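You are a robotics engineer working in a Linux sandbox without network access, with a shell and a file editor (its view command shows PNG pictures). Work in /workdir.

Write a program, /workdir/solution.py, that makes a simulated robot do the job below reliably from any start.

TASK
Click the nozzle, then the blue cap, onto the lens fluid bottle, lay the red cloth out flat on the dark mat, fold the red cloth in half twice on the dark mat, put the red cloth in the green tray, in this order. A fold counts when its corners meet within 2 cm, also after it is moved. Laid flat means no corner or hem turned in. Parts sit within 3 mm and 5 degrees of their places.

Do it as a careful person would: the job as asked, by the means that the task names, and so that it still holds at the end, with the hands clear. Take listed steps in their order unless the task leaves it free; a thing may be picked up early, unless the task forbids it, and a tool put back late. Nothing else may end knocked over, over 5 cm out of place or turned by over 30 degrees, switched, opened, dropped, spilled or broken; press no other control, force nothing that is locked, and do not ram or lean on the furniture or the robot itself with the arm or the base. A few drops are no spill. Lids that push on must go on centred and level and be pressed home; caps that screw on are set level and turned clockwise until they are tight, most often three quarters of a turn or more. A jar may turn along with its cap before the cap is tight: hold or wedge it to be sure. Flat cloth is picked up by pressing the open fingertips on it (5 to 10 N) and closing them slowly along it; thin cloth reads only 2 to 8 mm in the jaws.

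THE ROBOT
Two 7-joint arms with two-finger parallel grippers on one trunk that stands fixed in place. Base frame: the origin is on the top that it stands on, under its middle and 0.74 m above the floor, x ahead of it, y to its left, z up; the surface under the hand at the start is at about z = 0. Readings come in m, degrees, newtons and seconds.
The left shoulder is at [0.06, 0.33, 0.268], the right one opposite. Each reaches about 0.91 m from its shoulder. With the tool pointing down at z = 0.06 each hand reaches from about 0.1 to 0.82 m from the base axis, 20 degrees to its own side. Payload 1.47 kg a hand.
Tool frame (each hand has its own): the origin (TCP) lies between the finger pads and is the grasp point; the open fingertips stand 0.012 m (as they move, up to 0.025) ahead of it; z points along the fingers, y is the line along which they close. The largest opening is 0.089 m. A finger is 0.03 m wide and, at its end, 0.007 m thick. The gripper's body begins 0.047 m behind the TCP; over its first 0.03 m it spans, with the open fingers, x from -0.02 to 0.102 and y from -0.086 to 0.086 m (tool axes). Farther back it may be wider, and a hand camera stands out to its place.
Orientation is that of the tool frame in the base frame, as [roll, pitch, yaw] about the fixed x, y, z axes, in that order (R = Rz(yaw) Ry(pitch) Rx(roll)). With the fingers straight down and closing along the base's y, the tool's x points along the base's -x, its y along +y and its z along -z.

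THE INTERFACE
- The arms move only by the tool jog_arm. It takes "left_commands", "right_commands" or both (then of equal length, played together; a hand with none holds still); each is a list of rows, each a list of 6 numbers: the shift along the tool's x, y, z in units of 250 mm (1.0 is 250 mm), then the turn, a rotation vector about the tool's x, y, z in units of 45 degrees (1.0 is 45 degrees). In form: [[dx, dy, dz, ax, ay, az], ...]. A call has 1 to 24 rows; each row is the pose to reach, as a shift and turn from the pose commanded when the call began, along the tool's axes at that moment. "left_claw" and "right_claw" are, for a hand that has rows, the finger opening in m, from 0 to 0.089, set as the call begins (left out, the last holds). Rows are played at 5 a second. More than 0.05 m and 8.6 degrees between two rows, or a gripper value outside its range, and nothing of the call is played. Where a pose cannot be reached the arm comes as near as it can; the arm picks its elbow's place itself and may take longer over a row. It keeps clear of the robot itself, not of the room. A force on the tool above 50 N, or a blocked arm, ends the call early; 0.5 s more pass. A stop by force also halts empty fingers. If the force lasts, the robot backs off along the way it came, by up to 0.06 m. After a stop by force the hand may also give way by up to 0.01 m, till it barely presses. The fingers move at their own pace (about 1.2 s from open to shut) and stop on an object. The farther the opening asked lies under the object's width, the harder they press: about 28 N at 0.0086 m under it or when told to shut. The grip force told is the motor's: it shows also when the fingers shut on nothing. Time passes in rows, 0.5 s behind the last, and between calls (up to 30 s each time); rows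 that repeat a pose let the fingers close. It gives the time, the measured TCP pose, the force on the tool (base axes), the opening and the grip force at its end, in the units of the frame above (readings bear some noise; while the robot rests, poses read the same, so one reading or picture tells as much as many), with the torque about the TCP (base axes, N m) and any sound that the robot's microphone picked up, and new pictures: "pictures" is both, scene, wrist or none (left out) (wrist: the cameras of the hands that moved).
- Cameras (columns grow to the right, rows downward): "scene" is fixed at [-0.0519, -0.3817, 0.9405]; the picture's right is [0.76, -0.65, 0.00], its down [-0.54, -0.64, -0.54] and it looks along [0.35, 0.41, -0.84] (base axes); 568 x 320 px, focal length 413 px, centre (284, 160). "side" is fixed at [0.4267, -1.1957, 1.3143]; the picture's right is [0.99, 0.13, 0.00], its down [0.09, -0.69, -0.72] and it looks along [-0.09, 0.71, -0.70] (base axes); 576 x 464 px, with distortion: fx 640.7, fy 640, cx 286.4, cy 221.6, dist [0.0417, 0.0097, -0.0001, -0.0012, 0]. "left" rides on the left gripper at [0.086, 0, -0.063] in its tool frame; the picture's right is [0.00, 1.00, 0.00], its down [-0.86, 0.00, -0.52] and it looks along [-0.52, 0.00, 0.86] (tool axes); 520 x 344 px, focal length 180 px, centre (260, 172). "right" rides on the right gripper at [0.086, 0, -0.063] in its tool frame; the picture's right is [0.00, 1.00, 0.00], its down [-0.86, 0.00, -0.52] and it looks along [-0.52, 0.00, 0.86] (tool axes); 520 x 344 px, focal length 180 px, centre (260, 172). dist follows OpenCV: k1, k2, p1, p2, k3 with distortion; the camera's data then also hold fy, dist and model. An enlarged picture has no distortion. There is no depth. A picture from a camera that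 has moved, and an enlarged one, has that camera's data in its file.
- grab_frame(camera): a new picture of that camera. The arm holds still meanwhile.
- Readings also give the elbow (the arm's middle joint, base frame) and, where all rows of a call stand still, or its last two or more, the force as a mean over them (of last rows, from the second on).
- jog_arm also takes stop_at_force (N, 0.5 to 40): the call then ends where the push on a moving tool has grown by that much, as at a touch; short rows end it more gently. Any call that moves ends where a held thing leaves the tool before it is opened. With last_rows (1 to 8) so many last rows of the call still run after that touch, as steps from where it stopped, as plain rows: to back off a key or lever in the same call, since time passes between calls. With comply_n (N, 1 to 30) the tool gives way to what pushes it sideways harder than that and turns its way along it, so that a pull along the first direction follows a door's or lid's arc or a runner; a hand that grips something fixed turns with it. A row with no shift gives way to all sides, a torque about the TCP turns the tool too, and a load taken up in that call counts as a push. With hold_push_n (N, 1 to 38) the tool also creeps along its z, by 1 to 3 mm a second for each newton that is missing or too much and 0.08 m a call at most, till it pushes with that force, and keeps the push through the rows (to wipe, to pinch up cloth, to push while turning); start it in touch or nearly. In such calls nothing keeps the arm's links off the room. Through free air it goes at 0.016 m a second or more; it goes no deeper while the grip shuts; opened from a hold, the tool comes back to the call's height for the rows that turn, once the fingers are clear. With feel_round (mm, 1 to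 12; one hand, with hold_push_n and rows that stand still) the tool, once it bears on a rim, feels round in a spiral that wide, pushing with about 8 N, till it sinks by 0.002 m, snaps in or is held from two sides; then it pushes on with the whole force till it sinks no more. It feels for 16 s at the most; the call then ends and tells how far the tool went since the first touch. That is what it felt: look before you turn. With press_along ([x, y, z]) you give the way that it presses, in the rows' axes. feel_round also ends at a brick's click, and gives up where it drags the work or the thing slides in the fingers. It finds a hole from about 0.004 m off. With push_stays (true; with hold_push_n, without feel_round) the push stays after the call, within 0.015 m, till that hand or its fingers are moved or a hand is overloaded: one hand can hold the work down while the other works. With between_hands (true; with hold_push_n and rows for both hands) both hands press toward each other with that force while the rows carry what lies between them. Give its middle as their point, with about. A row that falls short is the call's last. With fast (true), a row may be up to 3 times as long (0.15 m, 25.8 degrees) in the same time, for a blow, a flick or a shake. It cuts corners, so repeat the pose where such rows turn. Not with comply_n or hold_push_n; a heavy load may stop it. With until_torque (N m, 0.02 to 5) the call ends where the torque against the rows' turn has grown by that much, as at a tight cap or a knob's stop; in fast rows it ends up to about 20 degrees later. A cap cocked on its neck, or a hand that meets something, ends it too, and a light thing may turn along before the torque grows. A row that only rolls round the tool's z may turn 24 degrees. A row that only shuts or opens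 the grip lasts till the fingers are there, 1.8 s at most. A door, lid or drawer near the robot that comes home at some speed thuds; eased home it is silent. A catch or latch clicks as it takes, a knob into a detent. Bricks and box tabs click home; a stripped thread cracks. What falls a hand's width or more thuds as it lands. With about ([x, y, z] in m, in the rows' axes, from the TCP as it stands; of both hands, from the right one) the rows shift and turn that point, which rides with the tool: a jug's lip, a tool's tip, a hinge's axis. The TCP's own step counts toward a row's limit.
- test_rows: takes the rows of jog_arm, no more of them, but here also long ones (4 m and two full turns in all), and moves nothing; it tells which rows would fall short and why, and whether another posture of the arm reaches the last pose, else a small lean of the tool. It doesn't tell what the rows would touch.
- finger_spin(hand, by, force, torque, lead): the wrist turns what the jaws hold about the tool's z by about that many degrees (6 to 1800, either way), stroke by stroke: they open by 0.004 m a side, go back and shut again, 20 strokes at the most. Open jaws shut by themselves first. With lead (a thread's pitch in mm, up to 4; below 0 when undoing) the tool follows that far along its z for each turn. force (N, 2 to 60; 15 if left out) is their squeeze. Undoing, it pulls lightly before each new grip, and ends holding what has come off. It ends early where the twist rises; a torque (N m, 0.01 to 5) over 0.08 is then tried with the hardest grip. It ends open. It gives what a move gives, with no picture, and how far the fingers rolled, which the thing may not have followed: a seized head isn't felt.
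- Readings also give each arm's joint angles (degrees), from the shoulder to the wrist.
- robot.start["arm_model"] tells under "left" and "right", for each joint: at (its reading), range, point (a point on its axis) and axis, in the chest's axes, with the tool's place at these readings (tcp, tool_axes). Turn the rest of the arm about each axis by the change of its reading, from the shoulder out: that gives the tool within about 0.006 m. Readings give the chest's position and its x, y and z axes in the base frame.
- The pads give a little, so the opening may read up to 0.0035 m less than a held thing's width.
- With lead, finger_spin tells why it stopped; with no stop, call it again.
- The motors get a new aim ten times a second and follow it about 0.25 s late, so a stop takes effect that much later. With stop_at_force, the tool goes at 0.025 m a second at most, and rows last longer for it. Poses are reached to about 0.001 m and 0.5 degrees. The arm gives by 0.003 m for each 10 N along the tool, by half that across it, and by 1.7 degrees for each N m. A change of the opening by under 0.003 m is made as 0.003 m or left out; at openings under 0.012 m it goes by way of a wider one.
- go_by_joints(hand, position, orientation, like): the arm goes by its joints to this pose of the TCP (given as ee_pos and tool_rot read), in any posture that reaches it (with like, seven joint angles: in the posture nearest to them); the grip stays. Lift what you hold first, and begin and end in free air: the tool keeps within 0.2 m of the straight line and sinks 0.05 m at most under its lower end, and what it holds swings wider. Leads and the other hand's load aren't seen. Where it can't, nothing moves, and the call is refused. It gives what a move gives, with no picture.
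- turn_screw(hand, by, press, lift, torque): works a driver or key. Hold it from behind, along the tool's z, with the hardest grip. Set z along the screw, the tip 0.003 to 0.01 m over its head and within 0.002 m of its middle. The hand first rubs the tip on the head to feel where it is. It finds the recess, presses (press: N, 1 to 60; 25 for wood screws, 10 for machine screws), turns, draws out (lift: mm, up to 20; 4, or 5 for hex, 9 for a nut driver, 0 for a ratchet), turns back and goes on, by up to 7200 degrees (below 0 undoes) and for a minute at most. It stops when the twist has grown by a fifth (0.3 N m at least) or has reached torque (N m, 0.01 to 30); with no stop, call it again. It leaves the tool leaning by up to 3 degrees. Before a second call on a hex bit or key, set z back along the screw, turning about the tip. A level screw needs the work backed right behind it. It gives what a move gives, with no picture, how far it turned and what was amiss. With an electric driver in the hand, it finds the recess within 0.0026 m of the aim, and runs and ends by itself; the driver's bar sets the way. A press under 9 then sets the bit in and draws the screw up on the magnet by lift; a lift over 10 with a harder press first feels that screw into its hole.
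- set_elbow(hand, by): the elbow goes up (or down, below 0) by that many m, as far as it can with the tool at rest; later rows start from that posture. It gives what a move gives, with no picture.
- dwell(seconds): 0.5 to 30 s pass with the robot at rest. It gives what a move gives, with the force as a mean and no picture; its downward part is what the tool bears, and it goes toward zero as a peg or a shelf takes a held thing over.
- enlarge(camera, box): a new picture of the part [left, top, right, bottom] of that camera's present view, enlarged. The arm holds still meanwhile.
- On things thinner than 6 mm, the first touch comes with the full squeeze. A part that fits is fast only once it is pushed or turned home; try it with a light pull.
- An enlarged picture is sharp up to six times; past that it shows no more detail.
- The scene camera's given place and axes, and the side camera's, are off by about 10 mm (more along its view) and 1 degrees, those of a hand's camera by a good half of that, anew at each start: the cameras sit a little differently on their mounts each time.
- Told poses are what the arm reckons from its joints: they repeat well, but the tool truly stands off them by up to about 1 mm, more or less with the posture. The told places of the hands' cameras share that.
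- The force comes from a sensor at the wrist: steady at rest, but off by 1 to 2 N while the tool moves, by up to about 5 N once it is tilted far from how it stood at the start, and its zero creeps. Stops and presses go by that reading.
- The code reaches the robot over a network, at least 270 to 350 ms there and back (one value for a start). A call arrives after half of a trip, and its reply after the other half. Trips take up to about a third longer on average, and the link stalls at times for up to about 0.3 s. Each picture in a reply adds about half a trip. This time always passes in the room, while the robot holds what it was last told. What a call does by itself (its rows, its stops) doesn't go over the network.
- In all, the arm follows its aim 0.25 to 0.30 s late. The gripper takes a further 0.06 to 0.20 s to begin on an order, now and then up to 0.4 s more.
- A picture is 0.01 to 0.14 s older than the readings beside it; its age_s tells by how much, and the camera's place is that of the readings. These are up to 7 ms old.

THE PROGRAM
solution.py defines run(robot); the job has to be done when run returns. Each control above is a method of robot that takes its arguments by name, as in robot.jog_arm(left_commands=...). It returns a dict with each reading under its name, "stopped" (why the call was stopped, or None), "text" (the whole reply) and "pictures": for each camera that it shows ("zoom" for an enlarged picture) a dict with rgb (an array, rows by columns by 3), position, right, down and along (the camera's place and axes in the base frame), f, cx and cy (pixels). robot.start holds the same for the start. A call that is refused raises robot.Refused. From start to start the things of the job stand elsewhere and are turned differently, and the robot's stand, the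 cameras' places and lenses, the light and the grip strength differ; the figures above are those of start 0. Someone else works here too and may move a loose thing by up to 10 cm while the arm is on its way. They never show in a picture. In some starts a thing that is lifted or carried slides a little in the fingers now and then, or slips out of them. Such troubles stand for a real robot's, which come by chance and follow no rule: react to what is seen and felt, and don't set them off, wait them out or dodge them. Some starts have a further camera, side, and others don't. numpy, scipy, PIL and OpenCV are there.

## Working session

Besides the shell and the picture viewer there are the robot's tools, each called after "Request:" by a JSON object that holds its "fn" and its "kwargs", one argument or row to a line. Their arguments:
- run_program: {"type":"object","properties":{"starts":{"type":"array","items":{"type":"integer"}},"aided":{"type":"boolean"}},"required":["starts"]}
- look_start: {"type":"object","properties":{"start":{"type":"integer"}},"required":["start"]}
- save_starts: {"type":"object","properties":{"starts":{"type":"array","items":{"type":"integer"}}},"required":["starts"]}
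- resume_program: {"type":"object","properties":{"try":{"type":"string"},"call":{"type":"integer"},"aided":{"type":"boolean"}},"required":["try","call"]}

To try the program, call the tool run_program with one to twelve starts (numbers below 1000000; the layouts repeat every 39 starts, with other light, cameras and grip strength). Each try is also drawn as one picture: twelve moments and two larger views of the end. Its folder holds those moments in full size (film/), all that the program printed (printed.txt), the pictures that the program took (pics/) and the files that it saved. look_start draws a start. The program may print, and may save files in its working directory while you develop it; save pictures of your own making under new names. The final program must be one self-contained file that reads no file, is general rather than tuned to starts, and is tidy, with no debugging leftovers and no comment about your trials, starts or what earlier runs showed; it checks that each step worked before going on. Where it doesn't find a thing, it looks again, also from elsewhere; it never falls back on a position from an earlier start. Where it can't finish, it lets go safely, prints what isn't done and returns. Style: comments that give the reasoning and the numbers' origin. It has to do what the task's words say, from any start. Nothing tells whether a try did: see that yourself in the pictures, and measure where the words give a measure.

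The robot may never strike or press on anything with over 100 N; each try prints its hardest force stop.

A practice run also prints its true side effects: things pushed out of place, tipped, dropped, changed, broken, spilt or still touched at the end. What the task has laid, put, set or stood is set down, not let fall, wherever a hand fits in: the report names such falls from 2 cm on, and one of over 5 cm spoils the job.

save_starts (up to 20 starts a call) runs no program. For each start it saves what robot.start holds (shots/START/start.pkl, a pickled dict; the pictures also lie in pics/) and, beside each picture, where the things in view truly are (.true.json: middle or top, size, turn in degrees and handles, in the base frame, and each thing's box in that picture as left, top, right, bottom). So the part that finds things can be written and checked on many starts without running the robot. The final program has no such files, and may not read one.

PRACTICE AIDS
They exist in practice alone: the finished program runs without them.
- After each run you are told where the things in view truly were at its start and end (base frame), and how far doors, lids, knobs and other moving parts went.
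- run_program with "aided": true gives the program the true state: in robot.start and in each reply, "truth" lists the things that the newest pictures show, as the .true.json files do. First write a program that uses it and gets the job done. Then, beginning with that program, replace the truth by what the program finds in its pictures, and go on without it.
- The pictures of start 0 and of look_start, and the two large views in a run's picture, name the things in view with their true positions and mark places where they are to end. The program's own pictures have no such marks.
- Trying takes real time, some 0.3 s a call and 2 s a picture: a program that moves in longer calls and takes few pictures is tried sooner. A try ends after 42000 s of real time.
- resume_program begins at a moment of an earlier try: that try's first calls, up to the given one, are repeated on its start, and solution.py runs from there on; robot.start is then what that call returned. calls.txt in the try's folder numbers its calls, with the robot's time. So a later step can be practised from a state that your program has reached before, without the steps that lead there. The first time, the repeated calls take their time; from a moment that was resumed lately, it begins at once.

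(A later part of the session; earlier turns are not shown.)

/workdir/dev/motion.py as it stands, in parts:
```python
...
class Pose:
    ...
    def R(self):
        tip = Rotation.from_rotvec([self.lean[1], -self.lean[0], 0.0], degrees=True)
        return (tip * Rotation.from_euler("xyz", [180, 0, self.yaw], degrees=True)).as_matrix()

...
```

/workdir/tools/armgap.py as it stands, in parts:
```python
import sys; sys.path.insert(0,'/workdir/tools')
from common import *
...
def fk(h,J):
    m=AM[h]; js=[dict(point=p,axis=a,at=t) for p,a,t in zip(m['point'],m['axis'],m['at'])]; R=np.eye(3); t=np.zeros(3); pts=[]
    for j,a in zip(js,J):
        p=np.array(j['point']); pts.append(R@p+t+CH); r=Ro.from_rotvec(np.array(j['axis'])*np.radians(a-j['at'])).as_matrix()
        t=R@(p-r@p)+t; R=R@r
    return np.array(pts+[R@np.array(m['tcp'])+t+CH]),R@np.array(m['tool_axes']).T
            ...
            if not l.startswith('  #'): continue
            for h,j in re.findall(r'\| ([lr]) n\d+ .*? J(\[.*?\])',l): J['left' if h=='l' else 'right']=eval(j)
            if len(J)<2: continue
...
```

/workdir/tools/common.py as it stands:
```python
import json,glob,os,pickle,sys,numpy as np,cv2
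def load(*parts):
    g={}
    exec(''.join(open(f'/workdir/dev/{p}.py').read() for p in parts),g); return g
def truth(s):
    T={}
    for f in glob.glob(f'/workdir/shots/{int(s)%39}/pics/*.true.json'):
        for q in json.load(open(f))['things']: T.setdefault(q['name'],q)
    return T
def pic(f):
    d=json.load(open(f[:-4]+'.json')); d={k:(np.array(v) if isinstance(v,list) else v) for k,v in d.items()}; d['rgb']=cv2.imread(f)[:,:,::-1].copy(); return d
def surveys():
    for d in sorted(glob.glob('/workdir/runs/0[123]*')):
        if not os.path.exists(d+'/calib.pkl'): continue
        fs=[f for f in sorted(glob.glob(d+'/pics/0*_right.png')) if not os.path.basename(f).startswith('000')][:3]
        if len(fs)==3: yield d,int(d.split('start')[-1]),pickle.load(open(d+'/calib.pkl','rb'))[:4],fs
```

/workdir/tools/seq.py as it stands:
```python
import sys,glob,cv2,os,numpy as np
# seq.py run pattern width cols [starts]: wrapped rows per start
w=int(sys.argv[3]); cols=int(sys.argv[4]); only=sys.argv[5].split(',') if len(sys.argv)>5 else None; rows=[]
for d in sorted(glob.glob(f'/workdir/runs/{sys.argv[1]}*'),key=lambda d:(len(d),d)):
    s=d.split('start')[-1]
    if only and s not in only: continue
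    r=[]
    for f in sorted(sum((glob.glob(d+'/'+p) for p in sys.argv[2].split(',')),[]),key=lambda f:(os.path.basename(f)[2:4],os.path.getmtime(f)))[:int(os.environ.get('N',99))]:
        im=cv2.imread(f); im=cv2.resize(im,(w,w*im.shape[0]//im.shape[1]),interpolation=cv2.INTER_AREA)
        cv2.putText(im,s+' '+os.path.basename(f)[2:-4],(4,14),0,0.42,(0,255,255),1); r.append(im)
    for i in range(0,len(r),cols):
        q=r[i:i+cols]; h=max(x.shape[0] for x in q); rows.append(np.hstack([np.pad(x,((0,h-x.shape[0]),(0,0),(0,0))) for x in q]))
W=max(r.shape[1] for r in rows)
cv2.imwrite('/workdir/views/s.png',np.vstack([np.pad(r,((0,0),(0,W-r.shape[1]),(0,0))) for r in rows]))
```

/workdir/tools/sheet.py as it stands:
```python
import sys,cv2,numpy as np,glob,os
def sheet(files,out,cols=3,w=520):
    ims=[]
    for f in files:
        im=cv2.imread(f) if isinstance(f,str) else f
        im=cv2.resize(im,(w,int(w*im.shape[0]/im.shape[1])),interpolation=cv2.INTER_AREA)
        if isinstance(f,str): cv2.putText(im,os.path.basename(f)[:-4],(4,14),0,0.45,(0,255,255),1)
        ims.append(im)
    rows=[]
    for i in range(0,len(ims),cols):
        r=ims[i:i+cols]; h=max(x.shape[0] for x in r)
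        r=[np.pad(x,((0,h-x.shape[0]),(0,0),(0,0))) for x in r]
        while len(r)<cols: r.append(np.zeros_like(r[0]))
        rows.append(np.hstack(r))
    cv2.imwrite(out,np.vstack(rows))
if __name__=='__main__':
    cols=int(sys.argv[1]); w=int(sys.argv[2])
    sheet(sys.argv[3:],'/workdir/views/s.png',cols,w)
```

```bash
cd /workdir && N=9 python3 tools/seq.py 045 'v_*flat*' 215 9 2,4,6,18,7,14
```

```text
(no output)
```

View /workdir/views/s.png

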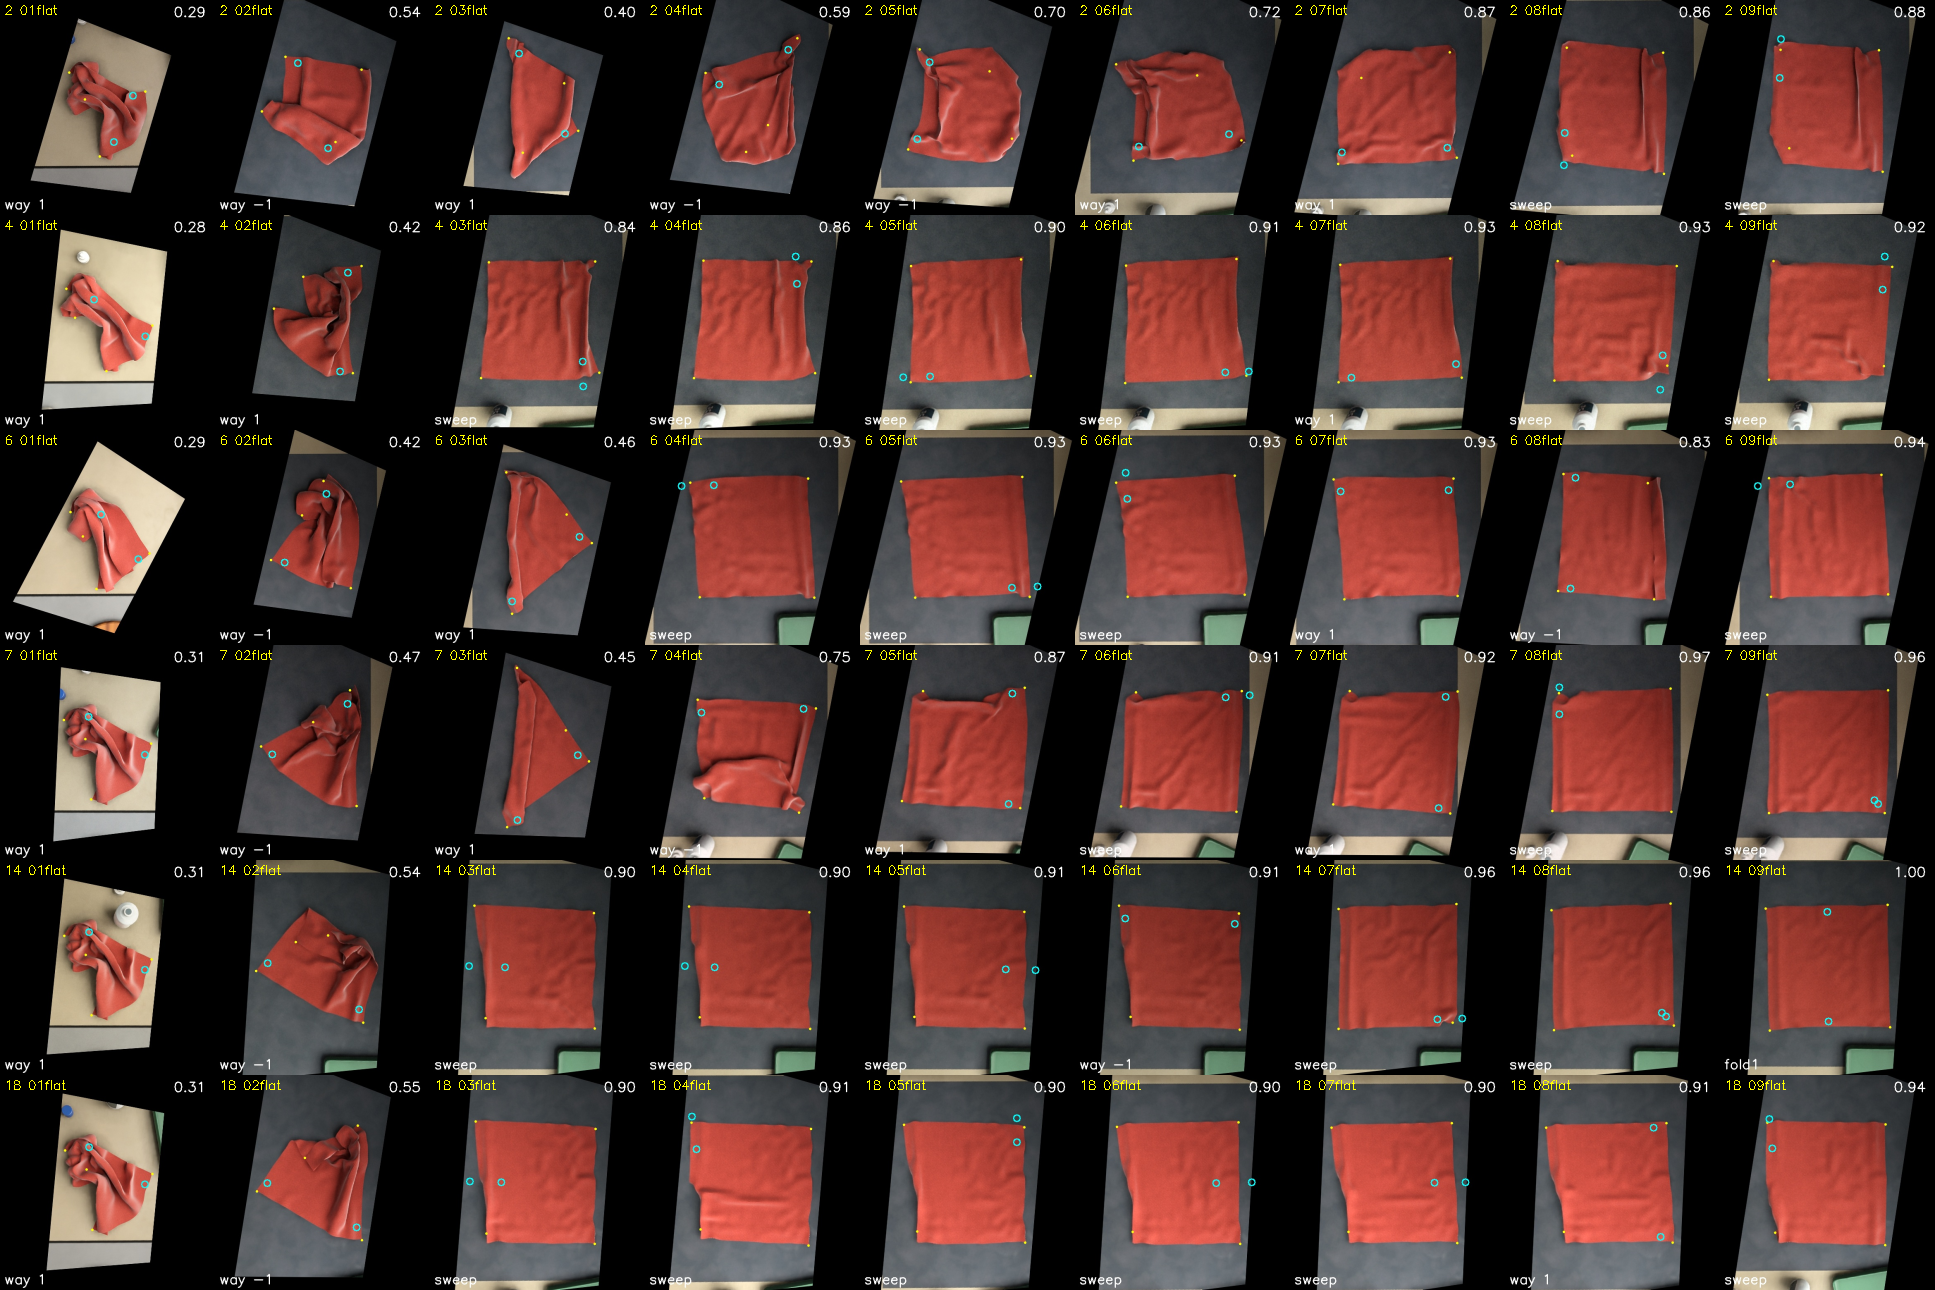

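```bash
cd /workdir && for s in 3 6 7 14 21 22; do echo "== $s"; awk '/^FOLD2/{f=1} f' runs/045_start$s/log.txt | grep "^OFF hung\|^OFF laid\|^OFF rel\|^OFF c\|^LANES\|^CARRY" | sed 's/ 2 e / /; s/array//g' | cut -c1-140; done; python3 tools/sheet.py 7 270 $(for s in 14 7 6 21; do ls runs/045_start$s/p_*laid* runs/045_start$s/p_*g0* runs/045_start$s/p_*g2* runs/045_start$s/p_*c1* runs/045_start$s/p_*c2* runs/045_start$s/v_*packet* runs/045_start$s/v_*tray*| sed 's/\(.*\)\/v_/\1\/v_/' ; done)
```

```text
== 3
OFF hung [-25, 15, -49, -36] u [-73, -70, -69, -61] z [40, 43, 45, 45] top 0.184 spread 65
OFF laid [-146, -134, -149, -148] u [-71, -77, -67, -55] z [3, 2, 4, 3] top 0.028 spread 26
OFF released [-129, -115, -134, -131] u [-72, -78, -66, -53] z [4, 2, 4, 3] top 0.026 spread 30
LANES along [144, 154, 151, 150, 150] across(from open) [144, 149, 147, 145, 143] area 0.265
CARRY room 0.004 tilt 0 lean [30.  0.]
OFF c0 [-463, -450, -468, -464] u [236, 229, 242, 255] z [4, 2, 4, 3] top 0.026 spread 30
OFF c1 [-134, -120, -136, -135] u [-69, -75, -65, -52] z [2, 1, 3, 3] top 0.033 spread 28
OFF c2 [-133, -123, -133, -132] u [-37, -41, -33, -19] z [6, 5, 7, 7] top 0.054 spread 23
OFF c3 [-148, -140, -149, -147] u [-27, -31, -22, -9] z [7, 5, 8, 8] top 0.022 spread 23
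LANES along [149, 150, 149, 149, 150] across(from open) [146, 147, 147, 146, 147] area 0.263
== 6
OFF hung [-8, 28, -19, -8] u [-71, -70, -79, -73] z [33, 45, 40, 38] top 0.182 spread 48
OFF laid [-147, -132, -147, -147] u [-75, -78, -74, -72] z [1, 1, 4, 3] top 0.029 spread 16
OFF released [-131, -115, -131, -131] u [-73, -77, -72, -71] z [1, 1, 4, 3] top 0.015 spread 17
LANES along [149, 152, 151, 150, 151] across(from open) [148, 150, 148, 146, 145] area 0.269
CARRY room 0.003 tilt 20 lean [25.755  18.6416]
OFF c0 [-394, -379, -394, -394] u [221, 216, 222, 223] z [1, 1, 4, 3] top 0.015 spread 17
OFF c1 [-134, -120, -133, -133] u [-73, -75, -71, -69] z [2, 1, 5, 4] top 0.036 spread 14
OFF c2 [-145, -138, -144, -144] u [-20, -21, -18, -16] z [6, 5, 9, 8] top 0.066 spread 8
OFF c3 [-161, -154, -160, -160] u [-10, -12, -9, -7] z [7, 5, 9, 8] top 0.017 spread 8
LANES along [151, 151, 151, 150, 150] across(from open) [150, 150, 149, 149, 148] area 0.270
== 7
OFF hung [24, 23, -36, -21] u [-70, -62, -77, -74] z [37, 38, 59, 32] top 0.184 spread 64
OFF laid [-145, -138, -132, -149] u [-73, -71, -77, -75] z [1, 1, 7, 2] top 0.028 spread 18
OFF released [-127, -118, -118, -130] u [-74, -73, -75, -75] z [1, 1, 6, 1] top 0.016 spread 14
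LANES along [150, 152, 153, 148, 149] across(from open) [146, 148, 147, 148, 146] area 0.267
CARRY room 0.004 tilt 20 lean [21.4416 18.0763]
OFF c0 [-492, -483, -483, -496] u [105, 106, 104, 104] z [1, 1, 6, 1] top 0.016 spread 14
OFF c1 [-131, -122, -119, -133] u [-71, -70, -71, -70] z [1, 1, 6, 2] top 0.035 spread 14
OFF c2 [-145, -139, -136, -146] u [-29, -30, -31, -29] z [6, 5, 11, 7] top 0.048 spread 11
OFF c3 [-163, -156, -155, -164] u [-20, -22, -22, -20] z [6, 5, 12, 7] top 0.029 spread 10
LANES along [150, 151, 149, 147, 144] across(from open) [148, 149, 148, 148, 148] area 0.265
== 14
OFF hung [-19, -10, -33, -33] u [-63, -59, -60, -66] z [35, 34, 45, 38] top 0.184 spread 26
OFF laid [-148, -140, -144, -149] u [-70, -73, -73, -76] z [1, 1, 4, 1] top 0.028 spread 9
OFF released [-132, -123, -129, -133] u [-65, -70, -69, -71] z [1, 1, 4, 1] top 0.016 spread 10
LANES along [150, 150, 150, 150, 150] across(from open) [147, 148, 147, 146, 146] area 0.265
CARRY room 0.004 tilt 35 lean [13.5783 32.3242]
OFF c0 [-481, -472, -478, -481] u [214, 209, 211, 208] z [1, 1, 4, 1] top 0.016 spread 10
OFF c1 [-134, -126, -129, -133] u [-67, -71, -69, -73] z [1, 1, 4, 1] top 0.035 spread 9
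OFF c2 [-158, -153, -153, -157] u [-34, -39, -38, -40] z [5, 5, 9, 5] top 0.039 spread 7
OFF c3 [-177, -171, -172, -176] u [-29, -34, -32, -35] z [5, 5, 9, 5] top 0.016 spread 7
LANES along [153, 150, 150, 150, 150] across(from open) [149, 148, 147, 147, 146] area 0.267
== 21
OFF hung [-8, 6, -24, -20] u [-67, -68, -69, -66] z [36, 39, 45, 36] top 0.18 spread 30
OFF laid [-149, -136, -144, -147] u [-66, -76, -68, -71] z [1, 1, 8, 1] top 0.026 spread 16
OFF released [-143, -129, -138, -141] u [-66, -76, -67, -70] z [1, 1, 8, 1] top 0.017 spread 17
LANES along [148, 151, 151, 151, 152] across(from open) [145, 149, 148, 149, 149] area 0.269
CARRY room 0.003 tilt 35 lean [ 3.0851 30.0676]
OFF c0 [-428, -415, -424, -426] u [178, 168, 176, 173] z [1, 1, 8, 1] top 0.017 spread 17
OFF c1 [-135, -122, -128, -131] u [-65, -75, -66, -69] z [2, 1, 9, 2] top 0.036 spread 16
OFF c2 [-151, -145, -144, -146] u [-41, -49, -42, -44] z [7, 5, 13, 7] top 0.041 spread 11
OFF c3 [-169, -163, -162, -164] u [-37, -46, -38, -40] z [7, 5, 13, 7] top 0.025 spread 11
LANES along [154, 153, 151, 151, 150] across(from open) [151, 149, 149, 149, 148] area 0.271
== 22
OFF hung [8, 13, -26, -21] u [-76, -61, -79, -73] z [38, 50, 45, 41] top 0.187 spread 43
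OFF laid [-145, -125, -147, -146] u [-78, -57, -76, -75] z [1, 1, 2, 1] top 0.03 spread 30
OFF released [-131, -109, -131, -132] u [-73, -53, -71, -70] z [1, 1, 2, 1] top 0.024 spread 30
LANES along [149, 151, 151, 151, 143] across(from open) [148, 148, 152, 150, 141] area 0.267
CARRY room 0.005 tilt 35 lean [-11.843   32.9354]
OFF c0 [-590, -569, -590, -591] u [149, 171, 152, 153] z [1, 1, 2, 1] top 0.024 spread 30
LANES along [156, 156, 154, 150, 137] across(from open) [139, 142, 150, 147, 139] area 0.265
CARRY room 0.005 tilt 35 lean [-12.1564  32.8211]
OFF c0 [-578, -557, -570, -578] u [152, 174, 153, 157] z [1, 1, 3, 2] top 0.033 spread 30
OFF c1 [-147, -125, -135, -146] u [-72, -51, -75, -68] z [1, 1, 2, 2] top 0.034 spread 31
OFF c2 [-167, -148, -145, -167] u [-72, -77, -80, -68] z [5, 6, 6, 7] top 0.034 spread 25
OFF c3 [-187, -168, -166, -187] u [-72, -77, -80, -68] z [5, 6, 6, 7] top 0.034 spread 24
LANES along [165, 167, 161, 153, 140] across(from open) [139, 146, 147, 146, 139] area 0.276
```

View /workdir/views/s.png

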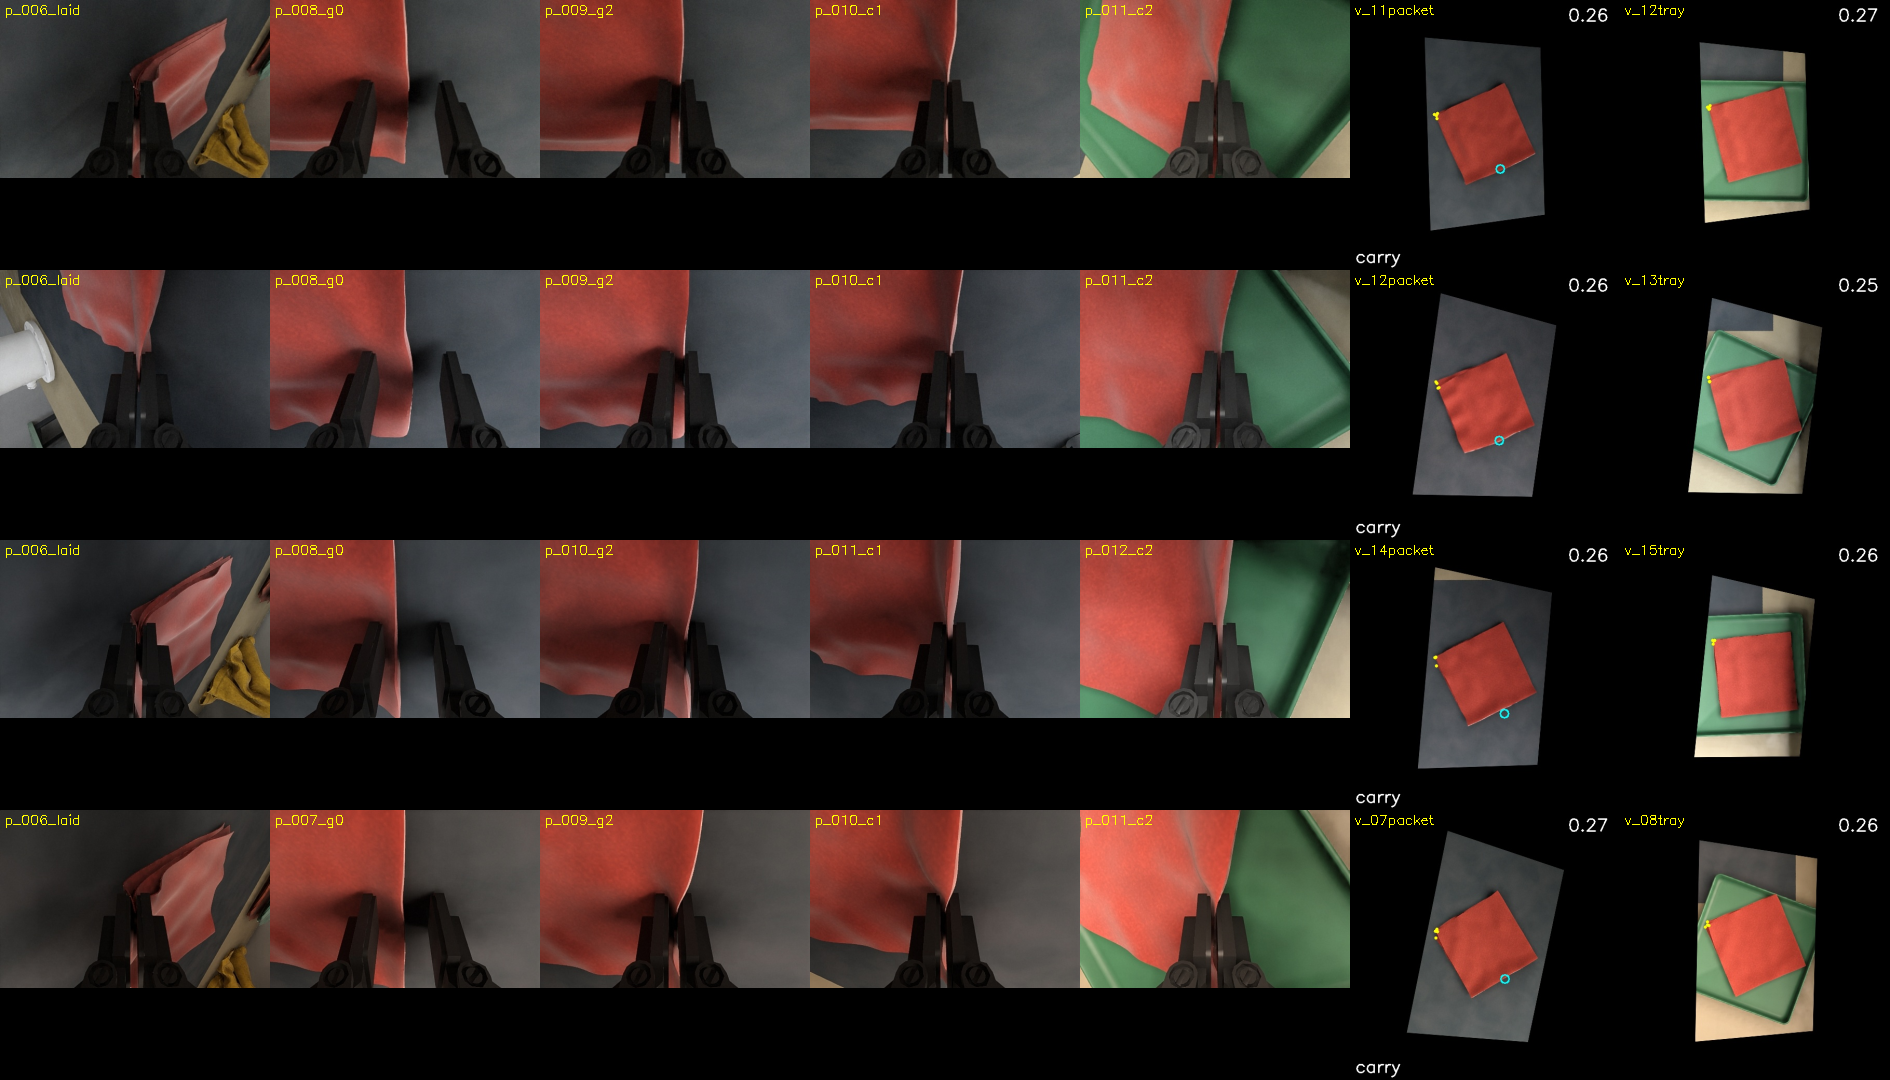

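```bash
cd /workdir && cat > tools/grips.py <<'EOF'
import sys; sys.path.insert(0,'/workdir/tools')
from armgap import *
rows=[]
for f in sorted(sum((glob.glob(f'/workdir/runs/{r}_*/log.txt') for r in sys.argv[1:]),[])):
    L=open(f).read().split('\n'); looks=[i for i,l in enumerate(L) if l.startswith('LOOK')]
    for a,b in zip(looks,looks[1:]):
        seg=L[a:b]; pr=[l for l in seg if l.startswith('PAIR')]; ta=[l for l in seg if l.startswith('TAUT')]
        if not pr or not ta or 'left' not in ta[0] or 'right' not in ta[0]: continue
        k=pr[-1].split()[1:3]
        if not(k[0].isdigit() and k[1].isdigit() and (int(k[0])-int(k[1]))%2): continue
        i=seg.index(ta[0]); l=seg[i-1]; J=dict(re.findall(r'\| ([lr]) n\d+ .*? J(\[.*?\])',l))
        (A,RA),(B,RB)=fk('left',eval(J['l'])),fk('right',eval(J['r'])); line=(A[-1]-B[-1])[:2]; line/=np.linalg.norm(line)
        ang=[int(np.degrees(np.arccos(min(1,abs(R[:2,0]@line)/np.linalg.norm(R[:2,0]))))) for R in (RA,RB)]
        op=lambda l:float(re.search(r'open ([\d.]+)',l).group(1))
        rows.append((sum(x>45 for x in ang),1 if A[-1][0]<0.35 else -1,'True' in pr[-1],op(L[a]),op(L[b]),float(ta[0].split()[1])))
import collections
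G=collections.defaultdict(list)
for r in rows: G[r[:3]].append(r)
for k in sorted(G): print('perp',k[0],'way',k[1],'over',k[2],len(G[k]),' '.join('%d>%d'%(100*r[3],100*r[4]) for r in sorted(G[k],key=lambda r:r[3])))
EOF
python3 tools/grips.py 037 039 044 045 2>&1 | cut -c1-700
```

```text
perp 0 way -1 over False 37 39>97 40>92 44>93 45>91 45>93 46>94 48>85 48>93 50>83 50>66 50>84 53>94 53>95 54>95 54>97 54>90 55>90 57>72 60>66 61>95 62>79 66>82 67>95 69>89 69>91 70>95 72>93 72>93 73>93 73>76 75>95 83>94 91>94 91>96 92>88 93>94 96>96
perp 0 way -1 over True 1 98>80
perp 0 way 1 over False 29 40>59 40>75 42>84 43>62 46>93 48>95 55>75 56>69 59>77 63>86 66>95 67>94 72>88 73>88 74>86 75>77 75>85 77>90 79>81 83>95 84>95 87>86 87>91 88>97 91>90 91>94 92>97 94>94 97>79
perp 0 way 1 over True 5 83>74 92>83 93>79 93>83 95>60
perp 1 way -1 over False 8 36>88 59>70 62>84 63>92 66>80 75>87 77>88 81>92
perp 1 way 1 over False 5 28>71 45>43 45>75 69>87 93>93
perp 2 way -1 over False 1 70>72
perp 2 way 1 over False 1 43>56
```

```bash
cd /workdir && ls && wc -l dev/*.py && cat build.sh
```

```text
__pycache__
build.sh
dev
pics
queue.txt
runs
shots
solution.py
start0
tools
views
    37 dev/aid.py
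    13 dev/aid2.py
    33 dev/aid3.py
   344 dev/assemble.py
   344 dev/assemble_v4.py
   147 dev/bench.py
   126 dev/bench_v4.py
   207 dev/cloth.py
   176 dev/cloth_v2.py
   184 dev/cloth_v3.py
   179 dev/cloth_v4.py
   135 dev/clothsee.py
    40 dev/devtools.py
    23 dev/e1.py
    24 dev/e2.py
    24 dev/e3.py
    18 dev/e4.py
   319 dev/flatten.py
   284 dev/flatten_v2.py
   302 dev/flatten_v4.py
   256 dev/fold.py
    86 dev/fold2x.py
   173 dev/fold_v2.py
   193 dev/fold_v3.py
   247 dev/fold_v4.py
    92 dev/lib0.py
   233 dev/motion.py
   215 dev/motion_v4.py
   410 dev/old_cloth.py
    34 dev/r10.py
    17 dev/r11.py
    46 dev/r12.py
     9 dev/r13.py
    26 dev/r14.py
    57 dev/r15.py
    48 dev/r16.py
    34 dev/r17.py
    37 dev/r18.py
     3 dev/r6.py
     9 dev/r7.py
    27 dev/r8.py
    43 dev/r9.py
    21 dev/res.py
    77 dev/space.py
    75 dev/space_v4.py
   137 dev/things.py
   226 dev/vision.py
    37 dev/x1.py
    18 dev/x2.py
    34 dev/x3.py
    56 dev/x4.py
   133 dev/x5.py
   110 dev/x6.py
    69 dev/x7.py
    34 dev/xbase.py
  6281 total
#!/bin/sh
cd /workdir; f=""; for p in "$@"; do f="$f dev/$p.py"; done; cat $f > solution.py; python3 -m py_compile solution.py
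```

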